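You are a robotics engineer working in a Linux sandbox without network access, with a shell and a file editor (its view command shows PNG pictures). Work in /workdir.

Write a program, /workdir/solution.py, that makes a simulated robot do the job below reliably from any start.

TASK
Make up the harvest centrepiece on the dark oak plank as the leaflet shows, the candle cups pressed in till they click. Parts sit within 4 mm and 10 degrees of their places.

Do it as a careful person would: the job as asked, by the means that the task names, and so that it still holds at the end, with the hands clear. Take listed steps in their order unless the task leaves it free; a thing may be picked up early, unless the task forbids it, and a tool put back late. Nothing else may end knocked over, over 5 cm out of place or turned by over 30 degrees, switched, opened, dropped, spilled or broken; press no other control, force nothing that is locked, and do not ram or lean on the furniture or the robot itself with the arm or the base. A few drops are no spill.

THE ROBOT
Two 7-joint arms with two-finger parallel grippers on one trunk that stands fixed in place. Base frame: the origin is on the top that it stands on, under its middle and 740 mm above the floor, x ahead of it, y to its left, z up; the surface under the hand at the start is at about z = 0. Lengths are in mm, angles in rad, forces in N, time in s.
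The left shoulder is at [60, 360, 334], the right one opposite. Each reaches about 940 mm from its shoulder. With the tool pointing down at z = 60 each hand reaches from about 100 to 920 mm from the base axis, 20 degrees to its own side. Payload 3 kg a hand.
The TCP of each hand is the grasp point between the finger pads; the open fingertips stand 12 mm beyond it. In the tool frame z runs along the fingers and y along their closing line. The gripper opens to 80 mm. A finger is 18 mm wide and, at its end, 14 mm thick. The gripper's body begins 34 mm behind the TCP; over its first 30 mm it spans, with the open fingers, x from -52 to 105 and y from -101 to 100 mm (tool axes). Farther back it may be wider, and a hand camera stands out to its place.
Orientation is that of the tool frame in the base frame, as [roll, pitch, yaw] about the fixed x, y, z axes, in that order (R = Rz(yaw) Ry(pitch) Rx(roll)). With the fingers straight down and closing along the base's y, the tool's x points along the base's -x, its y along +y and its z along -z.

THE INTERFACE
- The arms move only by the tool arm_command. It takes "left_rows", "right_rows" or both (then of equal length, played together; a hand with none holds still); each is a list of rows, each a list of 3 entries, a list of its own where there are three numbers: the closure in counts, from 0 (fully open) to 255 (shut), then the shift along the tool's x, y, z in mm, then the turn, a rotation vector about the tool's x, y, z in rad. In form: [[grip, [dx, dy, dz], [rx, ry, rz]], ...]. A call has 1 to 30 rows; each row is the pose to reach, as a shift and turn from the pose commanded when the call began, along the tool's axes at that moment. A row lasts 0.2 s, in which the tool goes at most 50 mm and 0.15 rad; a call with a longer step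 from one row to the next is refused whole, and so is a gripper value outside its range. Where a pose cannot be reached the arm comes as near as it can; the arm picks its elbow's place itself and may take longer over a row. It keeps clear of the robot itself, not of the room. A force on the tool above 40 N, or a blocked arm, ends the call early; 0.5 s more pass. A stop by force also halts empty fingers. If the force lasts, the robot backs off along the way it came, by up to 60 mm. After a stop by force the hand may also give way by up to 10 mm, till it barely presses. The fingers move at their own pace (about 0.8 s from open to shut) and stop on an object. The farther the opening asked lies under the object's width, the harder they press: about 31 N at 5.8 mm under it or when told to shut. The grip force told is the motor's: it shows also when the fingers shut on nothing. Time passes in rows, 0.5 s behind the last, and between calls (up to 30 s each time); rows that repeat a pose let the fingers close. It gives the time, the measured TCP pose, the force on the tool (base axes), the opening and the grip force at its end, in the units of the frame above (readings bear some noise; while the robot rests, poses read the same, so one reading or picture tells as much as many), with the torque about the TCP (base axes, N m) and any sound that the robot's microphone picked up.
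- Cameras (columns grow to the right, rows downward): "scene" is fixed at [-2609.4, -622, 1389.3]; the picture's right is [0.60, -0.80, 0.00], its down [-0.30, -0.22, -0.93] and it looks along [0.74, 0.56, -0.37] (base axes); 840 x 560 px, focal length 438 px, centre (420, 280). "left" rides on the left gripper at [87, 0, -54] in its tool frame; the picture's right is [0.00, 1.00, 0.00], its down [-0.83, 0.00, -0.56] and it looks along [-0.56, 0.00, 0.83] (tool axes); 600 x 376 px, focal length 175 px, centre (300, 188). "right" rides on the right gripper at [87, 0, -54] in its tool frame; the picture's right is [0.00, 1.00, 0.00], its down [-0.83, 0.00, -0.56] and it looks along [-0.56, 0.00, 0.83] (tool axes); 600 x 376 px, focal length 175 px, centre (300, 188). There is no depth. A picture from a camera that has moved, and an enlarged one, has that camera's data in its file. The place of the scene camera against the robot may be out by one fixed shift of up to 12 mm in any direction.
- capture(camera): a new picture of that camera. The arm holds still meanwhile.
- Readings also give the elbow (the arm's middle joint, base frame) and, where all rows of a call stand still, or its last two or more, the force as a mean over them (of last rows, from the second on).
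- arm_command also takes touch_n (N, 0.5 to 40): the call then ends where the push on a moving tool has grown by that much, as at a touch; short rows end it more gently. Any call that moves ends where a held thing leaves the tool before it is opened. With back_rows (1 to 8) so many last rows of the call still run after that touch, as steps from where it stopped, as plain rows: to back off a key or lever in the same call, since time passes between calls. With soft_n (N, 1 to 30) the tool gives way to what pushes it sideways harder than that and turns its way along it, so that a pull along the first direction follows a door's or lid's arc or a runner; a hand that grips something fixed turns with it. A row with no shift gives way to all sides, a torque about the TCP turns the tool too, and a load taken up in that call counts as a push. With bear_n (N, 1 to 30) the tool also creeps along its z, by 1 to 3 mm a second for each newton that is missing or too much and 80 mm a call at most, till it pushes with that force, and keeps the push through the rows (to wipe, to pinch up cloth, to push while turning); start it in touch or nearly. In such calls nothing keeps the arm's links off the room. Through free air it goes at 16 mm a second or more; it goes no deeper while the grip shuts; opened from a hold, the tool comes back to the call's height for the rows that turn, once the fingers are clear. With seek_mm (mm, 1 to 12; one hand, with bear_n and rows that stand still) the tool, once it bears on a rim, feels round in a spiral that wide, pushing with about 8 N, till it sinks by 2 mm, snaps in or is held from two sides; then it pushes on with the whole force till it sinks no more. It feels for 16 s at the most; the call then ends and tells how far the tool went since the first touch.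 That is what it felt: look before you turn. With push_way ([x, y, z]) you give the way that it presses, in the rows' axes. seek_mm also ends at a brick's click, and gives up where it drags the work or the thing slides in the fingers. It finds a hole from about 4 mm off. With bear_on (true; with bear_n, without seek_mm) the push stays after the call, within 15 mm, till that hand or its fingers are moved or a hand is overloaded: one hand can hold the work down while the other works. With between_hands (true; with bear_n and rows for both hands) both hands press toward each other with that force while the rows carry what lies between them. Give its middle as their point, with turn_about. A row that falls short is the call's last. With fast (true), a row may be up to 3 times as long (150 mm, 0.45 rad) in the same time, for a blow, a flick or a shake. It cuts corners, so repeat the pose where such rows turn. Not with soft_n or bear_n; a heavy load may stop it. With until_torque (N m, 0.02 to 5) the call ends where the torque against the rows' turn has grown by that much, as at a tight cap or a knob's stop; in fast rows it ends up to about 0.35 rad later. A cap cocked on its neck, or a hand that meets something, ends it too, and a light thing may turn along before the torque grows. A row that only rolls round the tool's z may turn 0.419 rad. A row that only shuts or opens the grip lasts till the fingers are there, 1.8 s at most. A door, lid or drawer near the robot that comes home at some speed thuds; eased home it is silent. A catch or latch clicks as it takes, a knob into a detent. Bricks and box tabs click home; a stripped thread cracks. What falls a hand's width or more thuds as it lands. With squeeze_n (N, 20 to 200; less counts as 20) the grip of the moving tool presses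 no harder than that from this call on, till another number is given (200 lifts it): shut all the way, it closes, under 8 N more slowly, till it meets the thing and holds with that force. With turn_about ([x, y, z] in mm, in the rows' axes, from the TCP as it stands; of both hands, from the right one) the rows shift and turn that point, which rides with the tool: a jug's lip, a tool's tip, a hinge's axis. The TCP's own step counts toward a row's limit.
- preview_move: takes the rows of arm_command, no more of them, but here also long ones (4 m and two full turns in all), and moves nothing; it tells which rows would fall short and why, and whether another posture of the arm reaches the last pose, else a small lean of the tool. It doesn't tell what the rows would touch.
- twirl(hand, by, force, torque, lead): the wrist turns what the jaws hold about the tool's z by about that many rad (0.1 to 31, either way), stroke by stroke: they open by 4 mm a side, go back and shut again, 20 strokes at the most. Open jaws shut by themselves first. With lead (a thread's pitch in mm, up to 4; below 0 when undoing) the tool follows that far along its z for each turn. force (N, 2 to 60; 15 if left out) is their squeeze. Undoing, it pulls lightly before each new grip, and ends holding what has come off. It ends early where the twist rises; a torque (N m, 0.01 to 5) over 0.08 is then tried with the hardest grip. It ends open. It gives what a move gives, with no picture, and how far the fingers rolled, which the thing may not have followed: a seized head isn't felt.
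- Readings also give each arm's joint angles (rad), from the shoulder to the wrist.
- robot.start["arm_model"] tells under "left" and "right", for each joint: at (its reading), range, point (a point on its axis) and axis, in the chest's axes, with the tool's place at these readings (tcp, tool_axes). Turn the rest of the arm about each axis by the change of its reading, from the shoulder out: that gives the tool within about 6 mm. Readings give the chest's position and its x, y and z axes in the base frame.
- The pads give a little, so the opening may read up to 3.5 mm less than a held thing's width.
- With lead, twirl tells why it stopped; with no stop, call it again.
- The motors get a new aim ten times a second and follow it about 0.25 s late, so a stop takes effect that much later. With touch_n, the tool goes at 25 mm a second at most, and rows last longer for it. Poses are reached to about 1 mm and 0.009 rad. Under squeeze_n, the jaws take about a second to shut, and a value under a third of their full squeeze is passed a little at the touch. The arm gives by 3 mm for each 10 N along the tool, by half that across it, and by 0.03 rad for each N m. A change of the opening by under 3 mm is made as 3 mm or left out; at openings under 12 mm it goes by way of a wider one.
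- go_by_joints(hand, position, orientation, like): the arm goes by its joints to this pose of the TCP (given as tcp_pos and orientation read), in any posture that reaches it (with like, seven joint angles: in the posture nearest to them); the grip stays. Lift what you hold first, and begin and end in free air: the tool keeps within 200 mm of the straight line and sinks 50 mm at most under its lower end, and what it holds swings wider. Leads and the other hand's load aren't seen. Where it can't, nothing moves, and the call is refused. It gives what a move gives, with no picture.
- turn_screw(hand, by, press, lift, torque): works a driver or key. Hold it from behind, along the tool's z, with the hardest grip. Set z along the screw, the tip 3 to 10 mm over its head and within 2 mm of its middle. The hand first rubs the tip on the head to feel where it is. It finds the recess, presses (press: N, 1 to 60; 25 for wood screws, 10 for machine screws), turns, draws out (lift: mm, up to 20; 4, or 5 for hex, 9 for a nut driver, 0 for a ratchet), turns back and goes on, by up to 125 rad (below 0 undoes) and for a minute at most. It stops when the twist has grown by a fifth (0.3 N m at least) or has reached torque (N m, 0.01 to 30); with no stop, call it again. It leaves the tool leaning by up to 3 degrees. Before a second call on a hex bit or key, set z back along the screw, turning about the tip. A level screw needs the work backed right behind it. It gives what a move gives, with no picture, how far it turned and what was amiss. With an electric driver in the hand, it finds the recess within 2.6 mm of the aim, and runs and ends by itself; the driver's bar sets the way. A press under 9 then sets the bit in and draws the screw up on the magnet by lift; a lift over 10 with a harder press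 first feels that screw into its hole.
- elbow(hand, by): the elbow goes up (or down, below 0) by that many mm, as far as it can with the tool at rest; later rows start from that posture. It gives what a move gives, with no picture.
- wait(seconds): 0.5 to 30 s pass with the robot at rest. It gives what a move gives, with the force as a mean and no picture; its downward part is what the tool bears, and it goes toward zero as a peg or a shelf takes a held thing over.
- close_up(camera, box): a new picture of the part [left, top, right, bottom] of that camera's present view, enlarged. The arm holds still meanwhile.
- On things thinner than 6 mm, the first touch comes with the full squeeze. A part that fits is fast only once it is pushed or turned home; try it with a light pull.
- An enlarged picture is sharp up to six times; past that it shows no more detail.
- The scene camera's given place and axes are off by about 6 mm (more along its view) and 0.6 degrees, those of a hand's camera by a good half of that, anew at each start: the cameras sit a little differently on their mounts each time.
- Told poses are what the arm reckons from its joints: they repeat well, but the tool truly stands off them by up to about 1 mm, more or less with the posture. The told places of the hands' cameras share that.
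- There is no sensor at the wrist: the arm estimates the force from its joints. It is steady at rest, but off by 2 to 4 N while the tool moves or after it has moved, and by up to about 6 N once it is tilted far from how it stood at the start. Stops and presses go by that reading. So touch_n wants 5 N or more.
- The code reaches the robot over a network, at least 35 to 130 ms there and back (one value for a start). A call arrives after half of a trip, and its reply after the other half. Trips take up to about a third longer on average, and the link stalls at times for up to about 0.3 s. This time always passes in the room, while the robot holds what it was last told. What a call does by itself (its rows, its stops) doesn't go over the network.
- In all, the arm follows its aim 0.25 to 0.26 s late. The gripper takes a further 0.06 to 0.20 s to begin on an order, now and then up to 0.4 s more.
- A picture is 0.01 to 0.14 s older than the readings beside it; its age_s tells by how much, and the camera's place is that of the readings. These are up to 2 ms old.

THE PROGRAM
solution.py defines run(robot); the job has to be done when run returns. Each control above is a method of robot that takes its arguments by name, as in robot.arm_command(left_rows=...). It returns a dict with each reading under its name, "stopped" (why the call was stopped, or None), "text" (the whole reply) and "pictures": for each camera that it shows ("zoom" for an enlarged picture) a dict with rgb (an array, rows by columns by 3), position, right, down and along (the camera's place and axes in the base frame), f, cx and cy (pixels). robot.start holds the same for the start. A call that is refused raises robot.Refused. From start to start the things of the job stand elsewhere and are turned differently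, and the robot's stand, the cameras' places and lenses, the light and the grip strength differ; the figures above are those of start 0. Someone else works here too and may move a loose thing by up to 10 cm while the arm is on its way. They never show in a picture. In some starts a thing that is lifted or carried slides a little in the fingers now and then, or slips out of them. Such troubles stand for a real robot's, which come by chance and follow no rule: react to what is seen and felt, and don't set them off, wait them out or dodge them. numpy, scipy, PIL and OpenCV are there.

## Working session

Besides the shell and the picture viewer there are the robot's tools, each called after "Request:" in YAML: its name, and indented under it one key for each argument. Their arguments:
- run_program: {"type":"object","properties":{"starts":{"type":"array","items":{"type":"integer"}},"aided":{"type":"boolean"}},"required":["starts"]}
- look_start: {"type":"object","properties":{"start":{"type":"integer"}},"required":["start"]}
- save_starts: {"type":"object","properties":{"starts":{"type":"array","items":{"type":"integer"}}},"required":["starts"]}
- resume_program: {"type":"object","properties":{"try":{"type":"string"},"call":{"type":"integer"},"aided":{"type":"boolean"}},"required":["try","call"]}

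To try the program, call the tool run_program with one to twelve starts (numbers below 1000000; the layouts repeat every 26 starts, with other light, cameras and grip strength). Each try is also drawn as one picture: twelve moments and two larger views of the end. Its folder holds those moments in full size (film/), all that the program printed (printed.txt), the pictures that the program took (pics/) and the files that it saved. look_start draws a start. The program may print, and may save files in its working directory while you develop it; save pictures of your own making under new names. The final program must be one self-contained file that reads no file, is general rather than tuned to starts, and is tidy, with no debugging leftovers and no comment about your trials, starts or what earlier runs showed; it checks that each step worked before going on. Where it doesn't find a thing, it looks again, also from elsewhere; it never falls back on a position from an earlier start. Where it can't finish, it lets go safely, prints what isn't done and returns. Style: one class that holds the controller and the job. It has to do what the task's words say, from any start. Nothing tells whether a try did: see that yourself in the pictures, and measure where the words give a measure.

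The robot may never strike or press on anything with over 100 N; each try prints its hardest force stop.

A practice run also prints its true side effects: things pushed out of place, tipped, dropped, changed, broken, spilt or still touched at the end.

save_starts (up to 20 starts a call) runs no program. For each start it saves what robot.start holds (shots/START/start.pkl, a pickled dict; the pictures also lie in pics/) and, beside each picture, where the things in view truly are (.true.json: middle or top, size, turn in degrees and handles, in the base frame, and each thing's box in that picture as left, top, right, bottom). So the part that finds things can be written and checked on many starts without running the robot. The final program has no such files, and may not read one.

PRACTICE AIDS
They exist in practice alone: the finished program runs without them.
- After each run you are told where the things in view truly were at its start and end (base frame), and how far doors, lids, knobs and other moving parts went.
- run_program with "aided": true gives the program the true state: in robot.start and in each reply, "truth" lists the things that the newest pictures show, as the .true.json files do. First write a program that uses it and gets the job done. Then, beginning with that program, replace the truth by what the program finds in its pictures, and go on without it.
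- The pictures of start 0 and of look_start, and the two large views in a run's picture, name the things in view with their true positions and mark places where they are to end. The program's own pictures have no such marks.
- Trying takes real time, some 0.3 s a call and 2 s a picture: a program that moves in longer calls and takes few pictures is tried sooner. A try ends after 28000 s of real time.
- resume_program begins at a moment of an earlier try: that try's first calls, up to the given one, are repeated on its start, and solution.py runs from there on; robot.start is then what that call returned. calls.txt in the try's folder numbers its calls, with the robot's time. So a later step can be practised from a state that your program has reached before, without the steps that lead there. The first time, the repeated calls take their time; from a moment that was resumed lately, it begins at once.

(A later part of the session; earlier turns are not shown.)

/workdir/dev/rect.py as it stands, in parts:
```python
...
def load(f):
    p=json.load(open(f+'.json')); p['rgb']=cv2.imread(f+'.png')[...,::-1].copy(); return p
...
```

```bash
cd /workdir; cat src/20_things.py src/30_vision.py src/40_motion.py
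```

```text
# ---------------------------------------------------------------- the kit

BOARDS = {"plank": (340, 120, 45), "gourd block": (224, 144, 34), "candle block": (216, 130, 34)}


def board_solid(name, place):
    half = np.array(BOARDS[name]) / 2
    return solid((place[0], place[1], half[2]), half, rot(2, place[2]))


LEAFLET_LEAN = 0.47


def leaflet_solids(place):
    axes = rot(2, place[2]) @ rot(1, LEAFLET_LEAN)
    foot = np.array([place[0], place[1], 0])
    return [solid(foot + axes @ (10, 0, 148), (14, 215, 152), axes),
            solid(foot + rot(2, place[2]) @ (160, 0, 130), (40, 215, 130), rot(2, place[2]))]


CAMERA_AT = np.array([87.0, 0, -54])
CAMERA_AXES = rot(1, -0.598) @ rot(2, np.pi / 2)
PICTURE = np.array([600.0, 376.0])
CLEAR_VIEW = (108, 0, 492, 240)


def camera_on(p, R):
    return SimpleNamespace(p=p + R @ CAMERA_AT, R=R @ CAMERA_AXES, f=174.7, centre=PICTURE / 2)


def remount(view, error):
    """Correct a picture's told camera pose by the error of that camera's mount."""
    p, R = view.told
    view.p, view.R = p + R @ error[:3], R @ turn(error[3:])
    return view


def project(view, points):
    local = (points - view.p) @ view.R
    return view.centre + view.f * local[..., :2] / np.maximum(local[..., 2:], 1.0)


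# ---------------------------------------------------------------- seeing the boards

def sample(view, image, points):
    """What an image of this view shows at a grid of points, and where the view covers them."""
    pixels = project(view, points).astype(np.float32)
    seen = ((pixels >= 0) & (pixels <= np.array(image.shape[1::-1]) - 1)).all(-1)
    seen &= (points - view.p) @ view.R[:, 2] > 5
    return cv2.remap(image, pixels, None, cv2.INTER_LINEAR, borderMode=cv2.BORDER_REPLICATE), seen


def grid(xs, ys, z=0.0):
    x, y = np.meshgrid(xs, ys, indexing="ij")
    return np.stack([x, y, np.full(x.shape, float(z))], -1)


def on_board(place, points):
    return np.asarray(points, float) @ rot(2, place[2]).T + (place[0], place[1], 0)


def find_hole(view, guess, radius, reach):
    """The pixel of the middle of a dark, round hole in a level top near the guess; else None."""
    step = 0.25
    offsets = np.arange(-reach - radius - 3, reach + radius + 3, step)
    points = grid(offsets, offsets) + guess
    patch, seen = sample(view, view.rgb[..., 0].astype(np.float32), points)
    if seen.mean() < 0.5:
        return None
    patch = cv2.GaussianBlur(patch, (0, 0), 1.2)
    width = int(2 * (radius + 2.5) / step) | 1
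    shade = patch / np.maximum(cv2.morphologyEx(patch, cv2.MORPH_CLOSE, np.ones((width, width))), 1)
    best = None
    for level in (0.6, 0.72):
        outlines, _ = cv2.findContours((shade < level).astype(np.uint8), cv2.RETR_EXTERNAL, cv2.CHAIN_APPROX_NONE)
        for outline in outlines:
            columns, rows = outline[:, 0].T
            if len(rows) < 30 or not seen[rows, columns].all():
                continue
            rim = (points[rows, columns] - guess)[:, :2]
            middle = np.linalg.lstsq(np.column_stack([2 * rim, np.ones(len(rim))]), (rim ** 2).sum(1), rcond=None)[0][:2]
            radii = norm(rim - middle, axis=1)
            if abs(radii.mean() - radius) < 0.9 and radii.std() < 0.3 and norm(middle) < reach:
                best, reach = guess + (*middle, 0), norm(middle)
                view.last_radius = radii.mean(), radii.std()  #DBG
        if best is not None:
            return project(view, best)
    return None

# ---------------------------------------------------------------- the controller and the job

class Centrepiece:
    def __init__(self, robot):
        self.robot = robot
        self.state = robot.start
        self.random = np.random.default_rng(0)
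        self.grip = {hand: 0 for hand in HANDS}
        self.held = {hand: None for hand in HANDS}
        self.mount = {hand: np.zeros(6) for hand in HANDS}
        self.tint = {}
        self.boards = {}
        self.leaflet = None
        self.parts = []

    # ------------------------------------------------------------ readings and plain moves

    def pose(self, hand):
        return (np.array(self.state[hand + "_tcp_pos"], float),
                Rotation.from_euler("xyz", self.state[hand + "_orientation"]).as_matrix())

    def joints(self, hand):
        return np.array(self.state[hand + "_joint angles"], float)

    def opening(self, hand):
        return self.state[hand + "_opening"]

    def force(self, hand):
        return np.array(self.state.get(hand + "_mean force", self.state[hand + "_ft_force"]), float)

    def shift(self, hand, by, step=25.0, rest=0, **options):
        """Move the tool in a straight line; tell whether it went all the way."""
        p, R = self.pose(hand)
        count = int(np.clip(np.ceil(norm(by) / step), 1, 30 - rest))
        rows = [[self.grip[hand], (R.T @ by * min(1, k / count)).tolist(), [0, 0, 0]]
                for k in range(1, count + rest + 1)]
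        self.state = self.robot.arm_command(**{hand + "_rows": rows}, **options)
        return not self.state["stopped"] and norm(self.pose(hand)[0] - p - by) < 2.5

    def set_jaws(self, hand, opening, rest=0, **options):
        self.grip[hand] = int(round(255 * (1 - np.clip(opening / 80, 0, 1))))
        self.shift(hand, np.zeros(3), rest=rest, **options)

    # ------------------------------------------------------------ keeping clear

    def obstacles(self, without=None):
        solids = [BENCH, WALL, *MAST]
        solids += [board_solid(name, place) for name, place in self.boards.items()]
        if self.leaflet is not None:
            solids += leaflet_solids(self.leaflet)
        for part in self.parts:
            if part is not without and part.tip is not None:
                solids += part_solids(part)
        return solids

    def tool_balls(self, hand):
        balls = [PALM, finger_balls(self.opening(hand))[::3]]
        if self.held[hand]:
            balls.append(part_balls(self.held[hand]))
        return np.vstack(balls)

    def arm_balls(self, hand, q=None):
        q = self.joints(hand) if q is None else q
        return np.vstack([link_balls(hand, q), carried(self.tool_balls(hand), *joint_frames(hand, q)[-1])])

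    def room(self, hand, q, solids, other, with_tool=True):
        """The least gap that postures leave to the things, the other arm's balls and the arm itself."""
        links = link_balls(hand, q)
        tool = carried(self.tool_balls(hand), *joint_frames(hand, q)[-1])
        moving = np.concatenate([links[..., 6:, :], tool], -2)
        gap = clearance(moving if with_tool else links[..., 6:, :], solids)
        return np.minimum.reduce([gap, clearance(moving, MAST) - 5, gap_between(moving, other[other[:, 3] > 8]) - 15,
                                  gap_between(moving[..., 13:, :], links[..., :9, :]) - 5,
                                  gap_between(tool, links[..., 15:19, :]) + 15])

    def best_posture(self, hand, p, R, other=None, near=None, need=25.0):
        """An easy posture that holds the tool at a pose in free air, with its cost; else None."""
        q = postures(hand, p, R)
        if not len(q):
            return None
        near = self.joints(hand) if near is None else near
        other = self.arm_balls(OTHER[hand]) if other is None else other
        cost = awkwardness(hand, q) + 0.3 * norm(q - near, axis=1)
        order = np.argsort(cost)[:48:2]
        free = order[self.room(hand, q[order], self.obstacles(), other) > need]
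        return (q[free[0]], cost[free[0]]) if len(free) else None

    def route(self, hand, goal, margin):
        """Postures that lead to the goal by free, straight joint moves (two trees grown together)."""
        start, solids, other = self.joints(hand), self.obstacles(), self.arm_balls(OTHER[hand])
        ends = np.array([start, goal])
        end_room = self.room(hand, ends, solids, other)

        def advance(a, b):
            q = np.linspace(a, b, int(np.abs(b - a).max() / 0.04) + 2)
            need = np.minimum(margin, (end_room - 3 + 25 * norm(q[:, None] - ends, axis=2)).min(1))
            blocked = np.flatnonzero(self.room(hand, q, solids, other) < need)
            return (q[max(blocked[0] - 2, 0)], False) if len(blocked) else (b, True)

        def grow(tree, target):
            branch = min(tree, key=lambda way: norm(way[-1] - target))
            q, arrived = advance(branch[-1], target)
            if arrived or norm(q - branch[-1]) > 0.1:
                branch = branch + [q]
                tree.append(branch)
            return branch, arrived

        if advance(start, goal)[1]:
            return [goal]
        trees = [[[start]], [[goal]]]
        for k in range(400):
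            around = self.random.dirichlet((1, 1, 0.7)) @ np.array([start, goal, REST])
            sample = around + self.random.normal(size=7) * min(0.25 + k / 150, 1.0)
            out, _ = grow(trees[k % 2], np.clip(sample, LIMITS[:, 0] + 0.2, LIMITS[:, 1] - 0.2))
            back, joined = grow(trees[1 - k % 2], out[-1])
            if joined:
                way = (out + back[-2::-1])[::-1 if k % 2 else 1]
                short, i = [], 0
                while i < len(way) - 1:
                    i = next(j for j in range(len(way) - 1, i, -1) if j == i + 1 or advance(way[i], way[j])[1])
                    short.append(way[i])
                return short
        return None

    def swing(self, hand, goal):
        """One straight joint move, in pieces short enough for the robot to take as they are."""
        q = np.linspace(self.joints(hand), goal, 21)
        path, axes = joint_frames(hand, q)[-1]
        bulge = norm(path - np.linspace(path[0], path[-1], 21), axis=1).max()
        if bulge < 150 and path[:, 2].min() > min(path[0, 2], path[-1, 2]) - 35:
            try:
                self.state = self.robot.go_by_joints(hand=hand, position=path[-1].tolist(),
                                                     orientation=roll_pitch_yaw(axes[-1]), like=goal.tolist())
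                if self.state["stopped"] or norm(np.array(self.state[hand + "_elbow"]) - joint_frames(hand, goal)[3][0]) > 20 or "heard" in self.state: dbg("SWING", hand, self.state["stopped"], self.state.get("heard"), goal, self.joints(hand) - goal)  #DBG
                return not self.state["stopped"] and norm(self.pose(hand)[0] - path[-1]) < 5
            except self.robot.Refused:
                if norm(path[-1] - path[0]) < 40 and np.abs(q[-1] - q[0]).max() < 0.4:
                    dbg("REFUSED", hand, sys.exc_info()[1], q[0], goal)  #DBG
                    return False
        return self.swing(hand, q[10]) and self.swing(hand, goal)

    def travel(self, hand, goal):
        """Take the arm to a posture through free air; tell whether it got there."""
        if np.abs(self.joints(hand) - goal).max() < 0.004:
            return True
        for margin in (35, 50, 20):
            way = self.route(hand, goal, margin)
            if not way: dbg("NO ROUTE", hand, margin, self.joints(hand), goal)  #DBG
            if way and all(self.swing(hand, q) for q in way):
                return True
        return False

    def park(self, hand):
        return np.abs(self.joints(hand) - REST).max() < 0.1 or self.travel(hand, REST)

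    # ------------------------------------------------------------ taking pictures

    def picture(self, hand, box=CLEAR_VIEW):
        shot = self.robot.close_up(camera=hand, box=[float(v) for v in box])["pictures"]["zoom"]
        axes = np.column_stack([shot["right"], shot["down"], shot["along"]])
        view = SimpleNamespace(hand=hand, rgb=shot["rgb"], f=shot["f"],
                               centre=np.array([shot["cx"], shot["cy"]]) - 0.5,
                               told=(np.array(shot["position"], float), Rotation.from_matrix(axes).as_matrix()))
        return remount(view, self.mount[hand])

    def picture_of(self, hand, points, border):
        """An enlarged picture of the points and so many mm around them."""
        camera = camera_on(*self.pose(hand))
        pixels = project(camera, np.atleast_2d(points)[:, None] + border * np.vstack([camera.R.T, -camera.R.T]))
        low, high = pixels.min((0, 1)), pixels.max((0, 1))
        half = PICTURE / 2 * np.clip(((high - low) / PICTURE).max(), 1 / 6, 1)
        middle = np.clip((low + high) / 2, half, PICTURE - half)
        return self.picture(hand, np.concatenate([middle - half, middle + half]))

    def settle(self):
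        self.state = self.robot.wait(seconds=0.5)

    def aim_camera(self, hand, target, eye, yaws=(0, 45, -45, 90, -90, 135, -135), pitches=(-25, 0, 20)):
        """Bring the hand's camera to the eye point, with the target in the clear part of its picture."""
        options = []
        for yaw, pitch in itertools.product(yaws, pitches):
            R = tool_axes(yaw, pitch)
            p = eye - R @ CAMERA_AT
            column, row = project(camera_on(p, R), target)
            if abs(column - 300) < 130 and 50 < row < 200:
                found = self.best_posture(hand, p, R)
                if found:
                    options.append(found)
        return bool(options) and self.travel(hand, min(options, key=lambda option: option[1])[0])
```

```bash
cd /workdir; cat dev/collect.py dev/t2.py dev/exp1.py dev/rect.py dev/mont.py dev/t_col.py
```

```text
def part_solids(p): return [solid(p.tip,(25,p.h))]
def run(robot):
    c=Centrepiece(robot); T={}
    def upd(tr):
        for t in tr:
            if not any(k[0]==t['name'] and norm(np.array(k[1])-t['centre'])<8 for k in T): T[t['name'],tuple(t['centre'])]=t
    upd(robot.start['truth'])
    for h in HANDS: c.shift(h,Z*(400-c.pose(h)[0][2]),step=40)
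    for h in HANDS: dbg('park',c.park(h))
    S=[]
    for h in HANDS:
        for y,x in ((580,290),(520,430),(220,430),(110,290)):
            eye=np.array([x,SIDE[h]*y,480.]); R=tool_axes(0,-20)
            f=c.best_posture(h,eye-R@CAMERA_AT,R); c.travel(h,f[0]); S.append(c.picture(h)); c.settle(); upd(c.state['truth'])
        c.park(h)
    dbg('survey')
    for t in T.values():
        n=t['name'].replace('oak ',''); ce=np.array(t['centre']); a=np.radians(t['yaw'])
        if n in BOARDS: c.boards[n]=np.array([ce[0],ce[1],a])
        elif 'leaflet' in n: a+=np.pi/2; c.leaflet=np.array([ce[0]-96*np.cos(a),ce[1]-96*np.sin(a),a])
        else: c.parts.append(SimpleNamespace(tip=ce,h=t['size'][2]/2))
    C=[];V=[]
    P=np.array([*c.boards['plank'][:2],45])
    for h in HANDS:
        for yaw,off in ((0,(-20,0,300)),(80,(60,-130,270)),(-80,(60,130,270)),(-150*SIDE[h],(170,40*SIDE[h],270))):
            ok=c.aim_camera(h,P,P+off,yaws=(yaw,yaw-20,yaw+20))
            if ok:
                c.settle()
                C.append(c.picture_of(h,P+np.array([[x,y,0] for x in(-140,140) for y in (-35,35)])@rot(2,c.boards['plank'][2]).T,15))
            else: dbg('no calib',h,yaw)
        L=[t for t in T.values() if t["size"][0]<50 and t["name"].split()[-1] in ("cup","candle","gourd","posy") and (t['centre'][1]>0)==(h=='left')]
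        for t in L:
            if t['name']=='short candle' and any(v[0]['name']==t['name'] for v in V): continue
            ce=np.array(t['centre']); vs=[]
            for az in (0,120,240):
                for daz,tl in ((0,32),(30,32),(-30,32),(0,15)):
                    d=rot(2,np.radians(az+daz))@rot(1,np.radians(tl))@Z
                    if c.aim_camera(h,ce,ce+320*d):
                        vs.append(c.picture_of(h,ce,t['size'][2]/2+25)); break
            V.append((t,vs)); dbg(t['name'],len(vs))
        c.park(h)
    pickle.dump(dict(T=list(T.values()),S=S,C=C,V=V),open('data.pkl','wb'))
from sol import *
import glob
H0=np.array([(x,28,45) for x in (-130,-65,0,65,130)]+[(x,-30,45) for x in (-125,-41.67,41.67,125)],float); RAD=[6.1,6.8,6.1,6.8,6.1]+[3.2]*4
for f in sorted(glob.glob('../runs/00[78]*/data.pkl')):
    d=pickle.load(open(f,'rb')); t=[t for t in d['T'] if 'plank' in t['name']][0]
    pl=np.array([*t['centre'][:2],np.radians(t['yaw'])])
    obs=[];rr=[[] for _ in range(9)]
    for v in d['C']:
        for i,g in enumerate(on_board(pl,H0)):
            u=find_hole(v,g,RAD[i],16)
            if u is not None: obs.append((v,i,u)); rr[i].append(v.last_radius[0])
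    def res(x):
        H=np.array([(k*x[15],x[17],45) for k in (-2,-1,0,1,2)]+[(k*x[16],x[18],45) for k in (-1.5,-.5,.5,1.5)]); W=on_board(x[12:15],H0)
        for v in d['C']: remount(v,x[:6] if v.hand=='left' else x[6:12])
        return np.concatenate([(project(v,W[i])-u)*((W[i]-v.p)@v.R[:,2])/v.f for v,i,u in obs]+[(x[12:14]-pl[:2])*.1])
    r=least_squares(res,np.r_[np.zeros(12),pl,65,80,30,-30]); x=r.x
    print(f[8:20],len(d['C']),len(obs),'rms %.2f max %.2f'%(r.fun.std(),abs(r.fun).max()),x[:3],np.degrees(x[3:6]),x[6:9],x[15:],x[12:14]-pl[:2],np.array([np.mean(a) for a in rr])[[0,1,2,5]])
    for v in d['S']+d['C']+[v for _,vs in d['V'] for v in vs]: remount(v,x[:6] if v.hand=='left' else x[6:12])
    d['plank']=x[12:15]
    pickle.dump(d,open('data_'+f.split('start')[1][:2]+'.pkl','wb'))
def part_solids(p): return [solid(p.tip,(25,p.h))]
def run(robot):
    c=Centrepiece(robot); 
    c.mount={'left':np.r_[0.65,-1,5.58,np.radians([-0.01,0.17,0.02])],'right':np.r_[0.4,-1.17,2.92,0,0,0]}
    d=pickle.load(open('/workdir/dev/data_24.pkl','rb'))
    for v in d['C']: c.mount[v.hand]=np.r_[(v.p-v.told[0])@v.told[1],Rotation.from_matrix(v.told[1].T@v.R).as_rotvec()]
    c.grip['right']=255
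    c.leaflet=np.array([542,17,-.07]); c.parts=[SimpleNamespace(tip=np.array([360,126,100]),h=60)][:0]; c.boards['plank']=d['plank']
    H=on_board(d['plank'],[(x,28,45) for x in (-130,-65,0,65,130)]+[(x,-30,45) for x in (-125,-41.67,41.67,125)])
    def go(h,p,R): 
        f=c.best_posture(h,np.array(p,float),R,need=5); assert c.travel(h,f[0])
    def st(h,tag): dbg(tag,c.pose(h)[0],c.force(h),c.state[h+'_ft_torque'],'open',c.opening(h),c.state[h+'_grip_force'],c.state['stopped'],[l for l in c.state['text'].split('\n') if not l.startswith(('left','right','chest','head','time'))])
    S=np.array([470,0,490.]); out=[]
    def job(h,name,p,R,below,hole,R2,w,depth,**kw):
        o=OTHER[h]; p=np.array(p,float)
        if name!='posy':
            c.park(o); c.set_jaws(h,w+16); go(h,p+Z*110,R); c.shift(h,p-c.pose(h)[0],step=15); st(h,name+' down')
            c.set_jaws(h,0,rest=2,**kw); st(h,'shut'); c.shift(h,Z*120,step=12); st(h,'lifted')
            vs=[]
            for yaw in (-70*SIDE[h],-10*SIDE[h]):
                go(h,S+Z*below/2,tool_axes(-90*SIDE[h]-yaw,0 if name!='posy' else 52)@rot(2,np.pi*(name=='posy'))); Ro=tool_axes(30*SIDE[h],80)
                if not vs: go(o,S-(235,85*SIDE[h],45)-Ro@CAMERA_AT,Ro)
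                c.settle()
                vs.append((c.picture_of(o,S+Z*(15 if name!='posy' else 35),below/2+25+20*(name=='posy')),c.pose(h)))
            vs.append((c.picture(h,(150,90,450,278)),c.pose(h)))
            if 0: robot.capture(camera=o)
            out.append((name,vs)); pickle.dump(out,open('data.pkl','wb'))
            c.park(o)
        go(h,hole+Z*(below+130),R2); c.shift(h,hole+Z*(below+5)-c.pose(h)[0],rest=3); st(h,'above')
        for k in range(int(depth/3)+7):
            c.shift(h,-3*Z,step=1.5,rest=3); st(h,'  push %.1f'%(hole[2]+below-c.pose(h)[0][2]))
            if c.force(h)[2]>(28 if name=='cup' else 10): break
        c.shift(h,Z*max(0,c.force(h)[2]-3)*.3); st(h,'eased')
        c.set_jaws(h,w+12,squeeze_n=200); st(h,'open'); c.shift(h,-R2[:,2]*40); c.shift(h,Z*130); 
        c.picture_of(h,hole,100); c.settle(); dbg([t for t in c.state['truth'] if norm(np.array(t['centre'][:2])-hole[:2])<20])
    a=np.radians(-74); u=np.array([np.cos(a)*.99,np.sin(a)*.99,.139]); g=np.array([463,-120,14])-u*18
    job('right','posy',g+Z*5.5,tool_axes(106,30),46,H[3],tool_axes(-140,-52),16,25)
    job('left','tall',(433,525,132),tool_axes(-23),124,H[2]+Z*26,tool_axes(0),21,20)
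    job('left','short',(404,455,92),tool_axes(-113),84,H[0]+Z*26,tool_axes(0),21,20)
    c.parts=[SimpleNamespace(tip=np.array([375,126,100]),h=110),SimpleNamespace(tip=np.array([375,256,80]),h=85),SimpleNamespace(tip=np.array([375,61,80]),h=70)]
    job('right','white',(293,-386,36),tool_axes(90,-20),36,H[5],tool_axes(0,20) if 0 else tool_axes(180,-20)@np.eye(3),47,22) if 0 else None
    job('right','orange',(208,-8,35),tool_axes(90,20),35,H[6],tool_axes(0,20),47,22)
    job('right','striped',(206,-80,37),tool_axes(90,20),37,H[8],tool_axes(0,20),47,22)
    job('right','white',(293,-386,36),tool_axes(90,20),36,H[7],tool_axes(0,20),47,22)
import json,numpy as np,cv2,sys
sys.path.insert(0,'/workdir/dev')
from ex import *
def load(f):
    p=json.load(open(f+'.json')); p['rgb']=cv2.imread(f+'.png')[...,::-1].copy(); return p
def rect(p,o,a,b,ra,rb,s,g=10):
    u,v=np.meshgrid(np.arange(ra[0],ra[1],1/s),np.arange(rb[1],rb[0],-1/s))
    P=np.array(o)+u[...,None]*np.array(a)+v[...,None]*np.array(b)
    q=(proj(p,P)-.5).astype(np.float32); im=cv2.remap(p['rgb'],q[...,0],q[...,1],cv2.INTER_CUBIC); ov=im.copy()
    for x in range(int(np.ceil(ra[0]/g))*g,ra[1],g):
        X=int((x-ra[0])*s); cv2.line(ov,(X,0),(X,9999),(0,255,255) if x else (255,0,0),1)
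        if x%(2*g)==0: cv2.putText(im,str(x),(X,10),0,.35,(255,0,255),1); cv2.putText(ov,str(x),(X,10),0,.35,(255,0,255),1)
    for y in range(int(np.ceil(rb[0]/g))*g,rb[1],g):
        Y=int((rb[1]-y)*s); cv2.line(ov,(0,Y),(9999,Y),(0,255,255) if y else (255,0,0),1)
        if y%(2*g)==0: cv2.putText(im,str(y),(0,Y),0,.35,(255,0,255),1); cv2.putText(ov,str(y),(0,Y),0,.35,(255,0,255),1)
    return cv2.addWeighted(im,.7,ov,.3,0)
def hcat(L):
    h=max(i.shape[0] for i in L); return np.hstack([np.pad(i,((0,h-i.shape[0]),(0,4),(0,0))) for i in L])
def vcat(L):
    w=max(i.shape[1] for i in L); return np.vstack([np.pad(i,((0,4),(0,w-i.shape[1]),(0,0))) for i in L])
if __name__=='__main__':
    d='runs/006_start24/pics/'
    A=hcat([rect(load(d+'004_zoom'),[400,200,420],[-1,0,0],[0,0,1],(-70,130),(-20,150),2.6),
    rect(load(d+'007_zoom'),[400,200,420],[1,0,0],[0,0,1],(-120,120),(-20,150),2.6),
    rect(load(d+'011_zoom'),[400,200,420],[-1,0,0],[0,0,1],(-120,220),(-20,320),1.3,20)])
    B=hcat([rect(load(d+'025_zoom'),[0,0,0],[1,0,0],[0,0,1],(-200,100),(-20,400),1,20),
    rect(load(d+'030_zoom'),[-70,0,0],[0,1,0],[0,0,1],(-100,100),(-20,400),1,20),
    rect(load(d+'025_zoom'),[60,360,0],[.85,.53,0],[0,0,1],(-160,160),(-20,400),1,20),
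    rect(load(d+'008_zoom'),[400,200,420],[1,0,0],[0,0,1],(-80,80),(-20,60),4.5,5)])
    cv2.imwrite('v/a.png',vcat([A,B])[...,::-1])
import sys
from PIL import Image, ImageDraw
def mont(files,out,cols=3,rot=True,scale=1):
    ims=[Image.open(f).convert('RGB') for f in files]
    w,h=int(600*scale),int(376*scale)
    W=Image.new('RGB',(w*cols,h*((len(ims)+cols-1)//cols)))
    for i,(im,f) in enumerate(zip(ims,files)):
        if rot and im.size[0]==600: im=im.rotate(180)
        im=im.resize((w,h),Image.LANCZOS); ImageDraw.Draw(im).text((3,3),f.split('/')[-1][:-4],fill=(255,0,255))
        W.paste(im,(w*(i%cols),h*(i//cols)))
    W.save(out)
if __name__=='__main__':
    mont(sys.argv[4:],sys.argv[1],int(sys.argv[2]),True,float(sys.argv[3]))
from sol import *
import glob,collections
def feat(rgb):
    l=np.log(cv2.GaussianBlur(rgb.astype(np.float32),(0,0),1)+6); return np.stack([l[...,0]-l[...,1],l[...,1]-l[...,2],l[...,1]],-1)
K=collections.defaultdict(list)
for f in sorted(glob.glob('data_*.pkl')):
    d=pickle.load(open(f,'rb')); tab={'left':[],'right':[]}
    for t,vs in d['V']:
        if 'candle' in t['name'] and 'cup' not in t['name']: continue
        for v in vs: tab[v.hand].append(np.median(feat(v.rgb).reshape(-1,3),0))
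    T={h:np.median(tab[h],0) for h in HANDS}
    print(f,*[(T[h],1.48*np.median(abs(tab[h]-T[h]),0),np.median(feat(d['S'][len(d['S'])//2-1 if h=='left' else -1].rgb).reshape(-1,3),0)) for h in HANDS])
    for t,vs in d['V']:
        for v in vs:
            c=np.array(t['centre']); F=frame_along(unit(v.p-c)); n=t['name']
            if 'gourd' in n: c=c+Z*6*np.cos(np.radians(t['tilt']))
            r={'heather posy':50}.get(n,6 if n.endswith('candle') else 12); o=np.linspace(-r,r,14 if r<50 else 60)
            K[n].append((sample(v,feat(v.rgb),grid(o,o)@F.T+c)[0]-T[v.hand]).reshape(-1,3))
    for t in d['T']:
        if t['name'] in('oak plank','gourd block','candle block'):
            for v in d['S']:
                g=on_board([*t['centre'][:2],np.radians(t['yaw'])],grid(np.linspace(-90,90,15),np.linspace(-50,10,9),t['size'][2]))
                s,ok=sample(v,feat(v.rgb),g); K[t['name']].append(s[ok]-T[v.hand])
col={'candle cup':(200,160,0),'heather posy':(0,200,0),'white gourd':(0,0,255),'orange gourd':(255,80,0),'green gourd':(0,90,90),'striped gourd':(255,0,255),'short candle':(255,0,0),'tall candle':(0,200,255),'oak plank':(0,0,0),'gourd block':(150,150,150),'candle block':(150,150,150)}
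im=np.full((700,1700,3),255,np.uint8)
for x in np.arange(-1,2.6,.2): 
    cv2.line(im,(int(300+x*300),0),(int(300+x*300),700),(230,230,230)); cv2.line(im,(0,int(500-x*250)),(1700,int(500-x*250)),(230,230,230)); cv2.putText(im,'%.1f'%x,(int(300+x*300),695),0,.35,(0,0,0));cv2.putText(im,'%.1f'%x,(0,int(500-x*250)),0,.35,(0,0,0))
for n in sorted(K,key=lambda n:n!='heather posy'):
    a=np.vstack(K[n]); print(n,*np.percentile(a,[3,50,97],axis=0).T); a=a[np.random.rand(len(a))<(6000 if 'posy' not in n else 60000)/len(a)]
    im[np.clip(500-a[:,1]*250,0,699).astype(int),np.clip(300+a[:,0]*300,0,899).astype(int)]=col[n]
    im[np.clip(500-a[:,1]*250,0,699).astype(int),np.clip(1500+a[:,2]*200,900,1699).astype(int)]=col[n]
cv2.imwrite('../v/a.png',im[...,::-1])
```

```bash
cd /workdir/dev; sed -i "s/for n in sorted(K,key=lambda n:n!='heather posy'):/for n in sorted([k for k in K if k in col],key=lambda n:n!='heather posy'):/" t_col.py; python3 t_col.py | tail -12; head -c 2500 ../truths.txt
```

```text
data_49.pkl (array([-0.03,  0.12,  5.04], dtype=float32), array([0.  , 0.  , 0.09], dtype=float32), array([-0.03,  0.11,  5.07], dtype=float32)) (array([0.08, 0.18, 5.03], dtype=float32), array([0.01, 0.01, 0.06], dtype=float32), array([0.07, 0.18, 5.01], dtype=float32))
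heather posy [-0.5  -0.    0.57] [-0.61 -0.    0.23] [-1.59 -0.04  0.26]
short candle [0.75 0.87 0.95] [-0.02  0.04  0.09] [-1.35 -1.2  -0.99]
tall candle [-0.04  0.02  0.04] [-0.06 -0.    0.05] [-0.22  0.01  0.3 ]
striped gourd [-0.    0.05  0.14] [0.07 0.22 1.02] [-1.08  0.02  0.3 ]
candle cup [0.13 0.32 0.63] [0.44 1.26 2.02] [-1.51 -0.64  0.02]
white gourd [-0.07 -0.06  0.02] [-0.14 -0.12  0.24] [-0.56  0.23  0.42]
orange gourd [0.27 0.46 0.51] [0.16 1.21 1.9 ] [-1.16 -0.28 -0.05]
green gourd [-0.24 -0.18  0.04] [-0.14 -0.05  0.12] [-1.32 -0.82 -0.25]
oak plank [0.09 0.12 0.15] [-0.04  0.01  0.06] [-0.49 -0.29 -0.11]
candle block [0.1  0.12 0.24] [0.03 0.07 0.11] [-0.97 -0.07  0.09]
gourd block [0.09 0.11 0.14] [0.04 0.06 0.09] [-0.18  0.03  0.18]
-- 0 [-2609.4, -622.0, 1389.3]
   candle cup 441 292 21 | 42 42 42 | 160 0 
   candle cup 455 -78 21 | 42 42 42 | -109 0 
   centrepiece leaflet 643 -32 133 | 420 193 265 | -94 0 
   gourd block 325 -435 17 | 224 144 34 | -90 0 
   green gourd 222 -129 27 | 45 47 69 | -79 133 
   heather posy 460 -427 14 | 36 36 124 | 9 82 
   heather posy 474 -296 14 | 36 36 124 | -122 82 
   oak plank 310 -100 23 | 340 120 45 | -90 0 
   orange gourd 456 -191 28 | 47 47 57 | 14 0 
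   short candle 283 193 63 | 21 21 110 | -104 0 
   short candle 301 265 63 | 21 21 110 | -104 0 
   striped gourd 282 -611 31 | 46 46 62 | -96 0 
   tall candle 319 338 83 | 21 21 150 | -104 0 
   white gourd 207 -531 30 | 47 46 60 | 167 0 
-- 1 [-2511.9, -574.7, 1549.1]
   candle block 325 230 17 | 216 130 34 | -90 0 
   centrepiece leaflet 630 -54 133 | 420 193 265 | -90 0 
   gourd block 325 -435 17 | 224 144 34 | -90 0 
   green gourd 302 -571 29 | 45 47 69 | -169 147 
   heather posy 204 -454 14 | 36 36 124 | -20 82 
   heather posy 552 -407 14 | 36 36 124 | -52 82 
   oak plank 292 -54 23 | 340 120 45 | -147 0 
   short candle 360 155 63 | 21 21 110 | -90 0 
   short candle 360 230 63 | 21 21 110 | -90 0 
   striped gourd 429 -250 31 | 46 46 62 | -22 0 
   tall candle 360 305 83 | 21 21 150 | -90 0 
   white gourd 438 -447 30 | 47 46 60 | -67 0 
-- 2 [-2682.9, 163.8, 1231.6]
   candle block 351 571 17 | 216 130 34 | -78 0 
   candle cup 232 577 21 | 42 42 42 | -169 0 
   candle cup 243 679 21 | 42 42 42 | -38 0 
   candle cup 471 468 21 | 42 42 42 | -127 0 
   centrepiece leaflet 631 153 133 | 420 193 265 | -89 0 
   gourd block 325 -135 17 | 224 144 34 | -90 0 
   green gourd 182 -67 29 | 45 47 69 | 6 145 
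   heather posy 104 -63 14 | 36 36 124 | 2 82 
   heather posy 438 23 14 | 36 36 124 | 54 82 
   oak plank 296 224 23 | 340 120 45 | -90 0 
   orange gourd 186 215 28 | 47 47 57 | -61 0 
   short candle 385 578 63 | 21 21 110 | -78 0 
   short candle 400 505 63 | 21 21 110 | -78 0 
   striped gourd 327 -300 31 | 46 46 62 | -155 0 
   tall candle 370 652 83 | 21 21 150 | -78 0 
   white gourd 200 -251 30 | 47 46 60 | 84 0 
-- 3 [-2937.7, -1599.2, 1270.4]
   candle cup 207 306 21 | 42 42 42 | 116 0 
   candle cup 447 100 21 | 42 42 42 | -78 0 
   centrepiece leaflet 621 -126 133 | 420 193 265 | -82 0 
   gourd block 248 -478 17 | 224 144 34 | -115 0 
   green gourd 361 -481 23 | 45 47 69 | 149 95 
   heather posy 178 -128 14 | 36 36 124 | -171 82 
   heather posy 205 -625 14 | 36 36 124
```

View /workdir/start0/pics/000_scene.png

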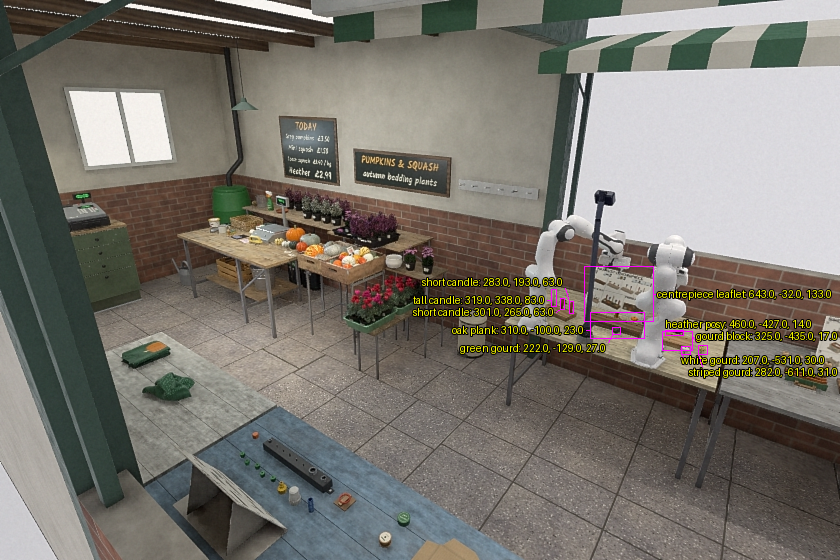

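View /workdir/v/a.png

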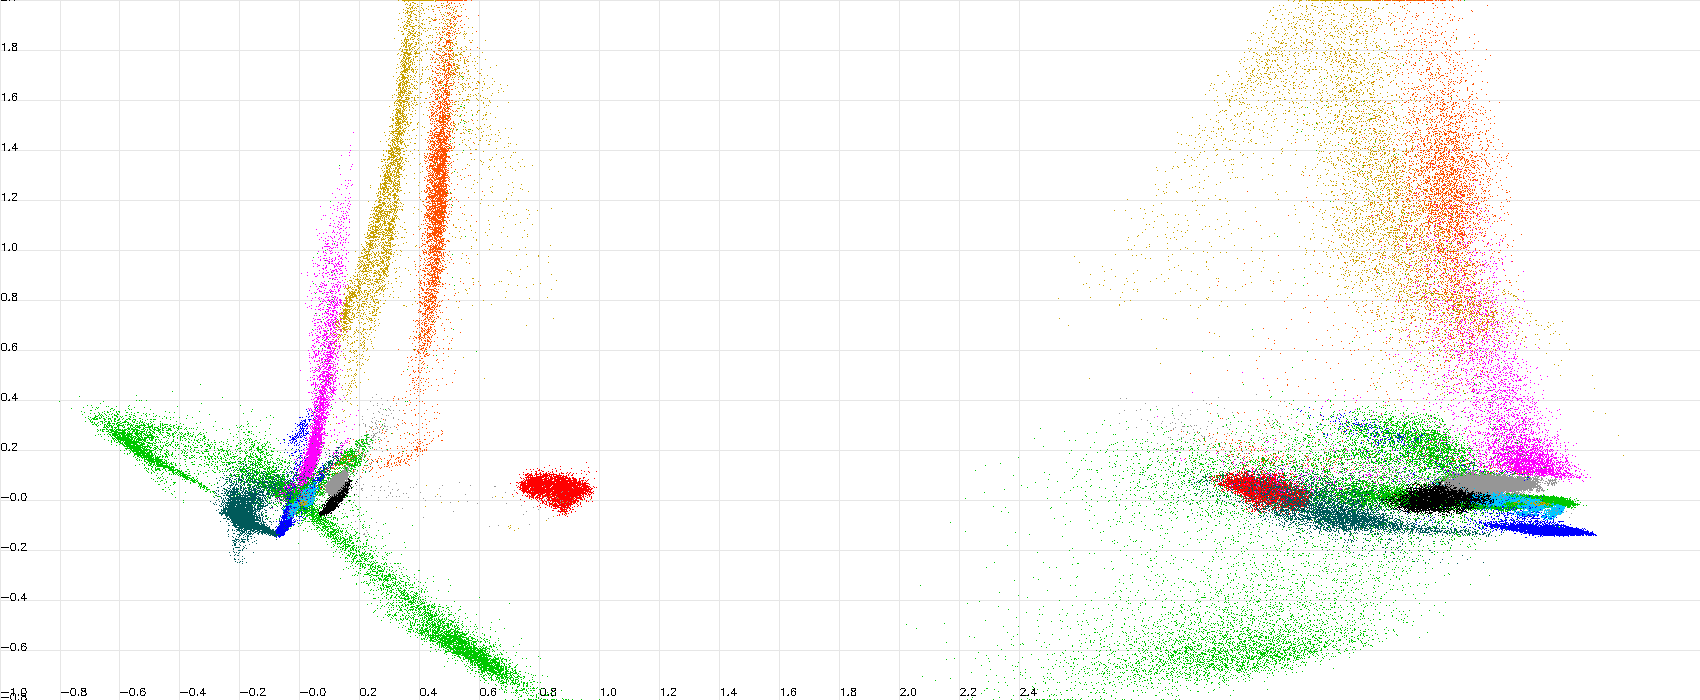

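```bash
cd /workdir/dev; cat > viz.py <<'E'
import numpy as np, cv2
def hcat(L):
    h=max(i.shape[0] for i in L); return np.hstack([np.pad(i,((0,h-i.shape[0]),(0,3),(0,0))) for i in L])
def vcat(L):
    w=max(i.shape[1] for i in L); return np.vstack([np.pad(i,((0,3),(0,w-i.shape[1]),(0,0))) for i in L])
def tile(L,cols,s=1):
    L=[cv2.resize(np.ascontiguousarray(i if i.ndim==3 else np.dstack([i]*3)),None,fx=s,fy=s,interpolation=cv2.INTER_AREA if s<1 else cv2.INTER_LINEAR) for i in L]
    return vcat([hcat(L[i:i+cols]) for i in range(0,len(L),cols)])
def save(im,n='b'): cv2.imwrite('/workdir/v/%s.png'%n,im[...,::-1])
E
python3 -c "
from sol import *; from viz import *
d=pickle.load(open('data_29.pkl','rb'))
save(tile([v.rgb[::-1,::-1] for v in d['S']],3,.9))
"
```

```text
(no output)
```

View /workdir/v/b.png

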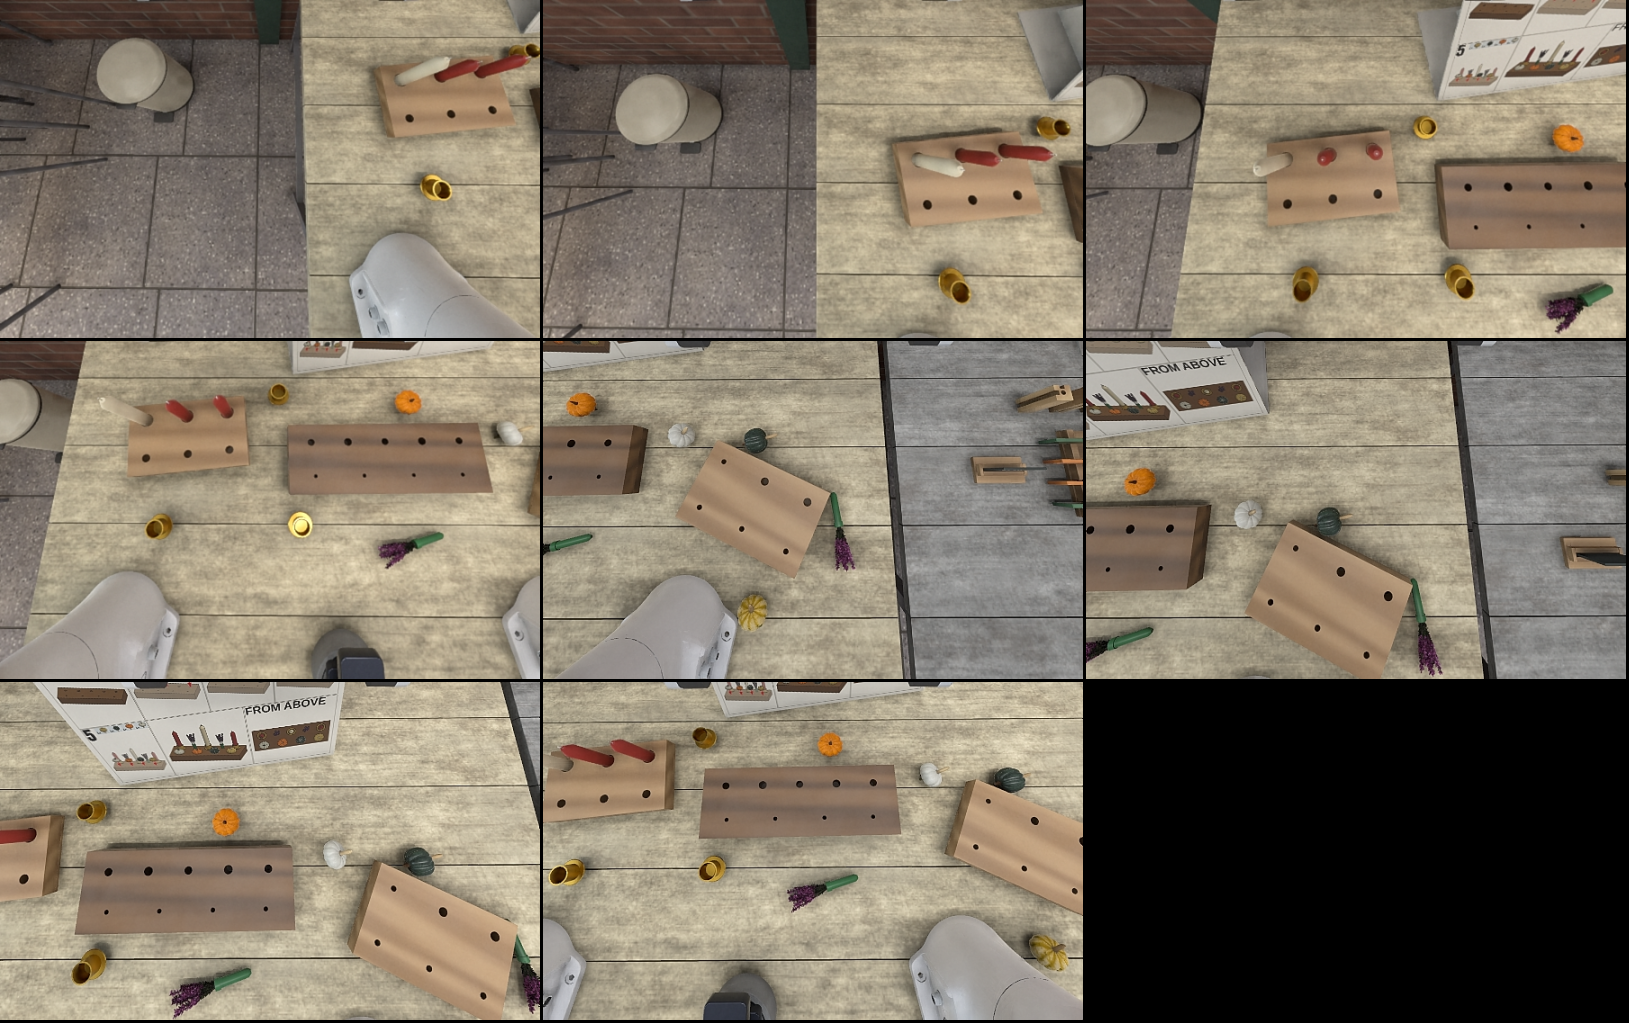

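```bash
cd /workdir/dev; python3 -c "
from sol import *; from viz import *
import glob
L=[]
for f in sorted(glob.glob('data_*.pkl')):
    d=pickle.load(open(f,'rb'))
    print(f,[(t['name'].split()[0][:3]+str(round(t['tilt']))+'/'+str(round(t['centre'][2]))) for t,vs in d['V'] if 'candle'!=t['name'].split()[1]])
    for t,vs in d['V']:
        if t['tilt']>5 and 'posy' not in t['name']: L+= [v.rgb[::-1,::-1][:,112:488] for v in (vs*3)[:3]]
print(len(L))
save(tile(L[:72],12,.38))
"
```

```text
data_12.pkl ['str0/31', 'hea82/14', 'can0/21', 'can4/39', 'can0/21', 'whi0/30', 'ora0/28', 'gre58/20', 'hea82/14', 'cor0/42']
data_24.pkl ['can0/21', 'can0/21', 'can0/21', 'whi0/30', 'ora0/28', 'gre143/28', 'str0/31', 'hea82/14', 'hea82/14', 'cor0/42']
data_29.pkl ['can0/21', 'can0/21', 'can0/21', 'whi139/24', 'ora0/28', 'gre95/23', 'str144/26', 'hea82/14', 'hea82/14']
data_33.pkl ['can0/21', 'can48/17', 'can0/21', 'whi0/30', 'ora0/28', 'gre58/20', 'str144/26', 'hea94/20', 'hea82/14']
data_36.pkl ['can0/21', 'can0/21', 'can0/21', 'whi137/23', 'ora0/28', 'gre142/28', 'str0/31', 'hea82/14', 'hea82/14']
data_39.pkl ['gre145/29', 'str0/31', 'can0/21', 'can49/17', 'can0/21', 'whi0/30', 'ora0/28', 'hea82/14', 'hea82/14']
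data_44.pkl ['can0/21', 'can0/21', 'can0/21', 'whi0/30', 'ora55/18', 'gre84/22', 'str0/31', 'hea82/14', 'hea82/14']
data_46.pkl ['hea82/14', 'can106/20', 'can0/21', 'can0/21', 'whi0/30', 'ora56/17', 'gre94/24', 'str0/31', 'hea82/14']
data_48.pkl ['can0/21', 'can0/21', 'can0/21', 'whi6/42', 'ora0/28', 'gre131/27', 'str0/31', 'hea82/14', 'hea82/14']
data_49.pkl ['can0/21', 'can49/17', 'ora145/23', 'gre64/20', 'str0/31', 'hea82/14', 'hea57/36', 'can0/21', 'whi139/24']
69
```

View /workdir/v/b.png

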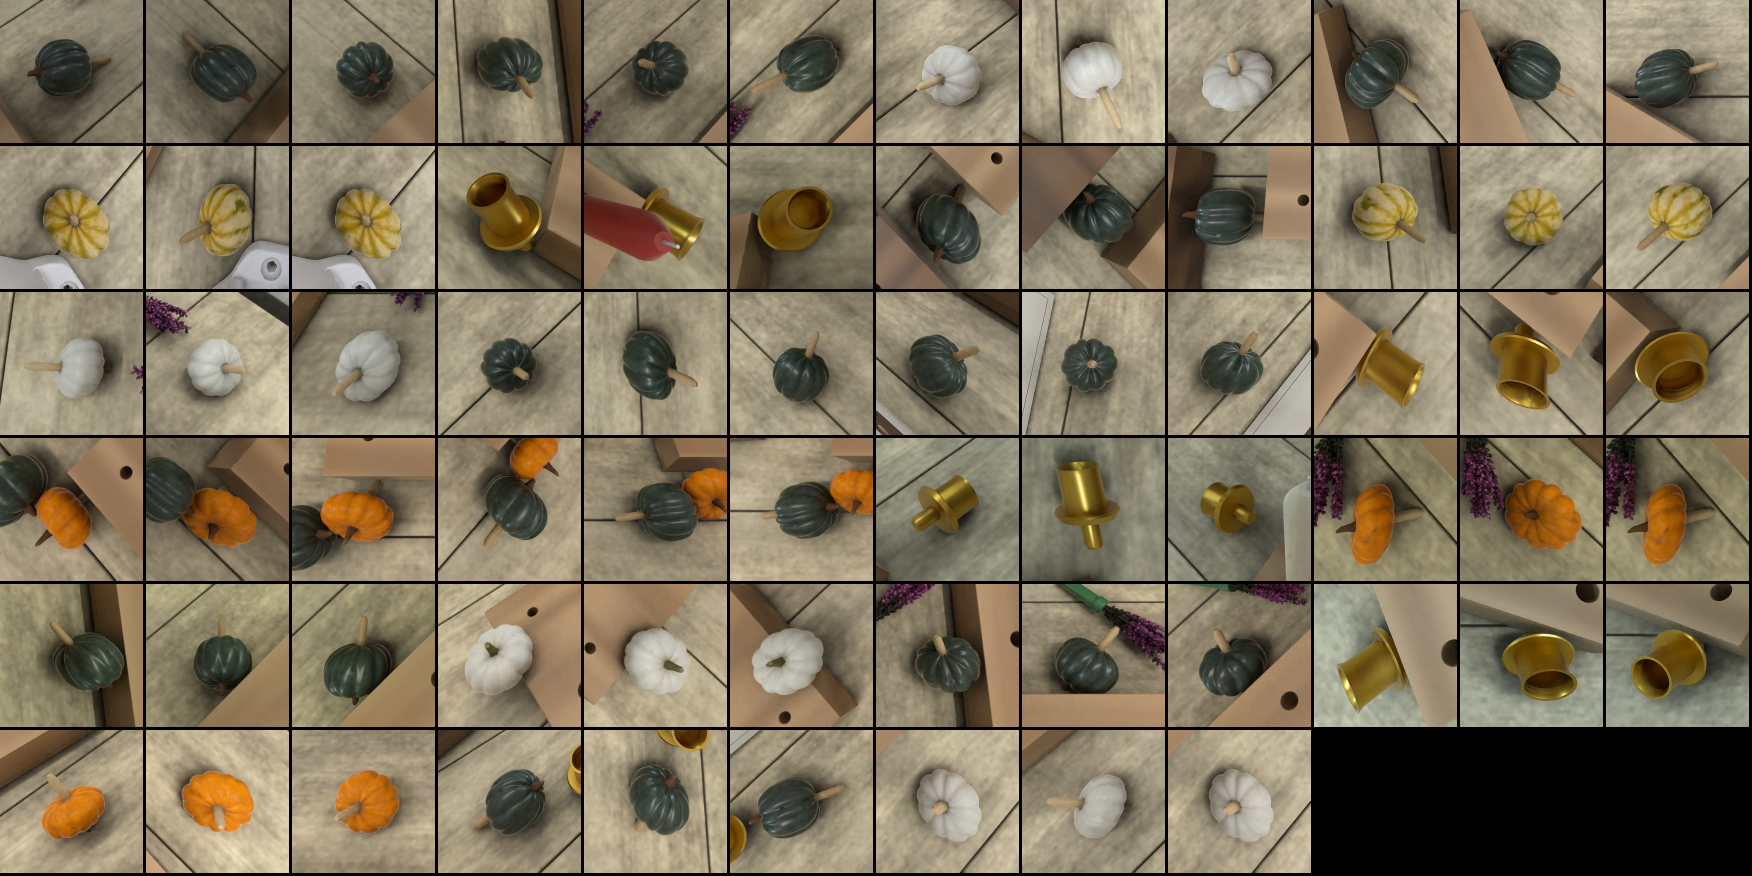

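```bash
cd /workdir/dev; cat > t_tall.py <<'E'
from sol import *; from viz import *
import glob
def feat(rgb,s=1.5):
    l=np.log(cv2.GaussianBlur(rgb.astype(np.float32),(0,0),s)+6); return np.stack([l[...,0]-l[...,1],l[...,1]-l[...,2],l[...,1]],-1)
L=[]
for f in sorted(glob.glob('data_*.pkl'))[1:9]:
    d=pickle.load(open(f,'rb'))
    for t,vs in d['V']:
        if 'tall' in t['name']:
            for v in vs[:2]:
                T=np.median(feat(d['S'][len(d['S'])//2-1 if v.hand=='left' else -1].rgb).reshape(-1,3),0)
                F=feat(v.rgb)-T
                g=feat(v.rgb,1.2)[...,2]; tex=cv2.blur(abs(g-cv2.medianBlur(cv2.GaussianBlur(g,(0,0),3),5)),(7,7))
                L+=[x[:,112:488] for x in (v.rgb,np.clip(128+F[...,0]*1200,0,255).astype(np.uint8),np.clip(128+F[...,1]*1200,0,255).astype(np.uint8),np.clip(tex*15000,0,255).astype(np.uint8))]
save(tile(L[:48],8,.5))
E
python3 t_tall.py
```

```text
(no output)
```

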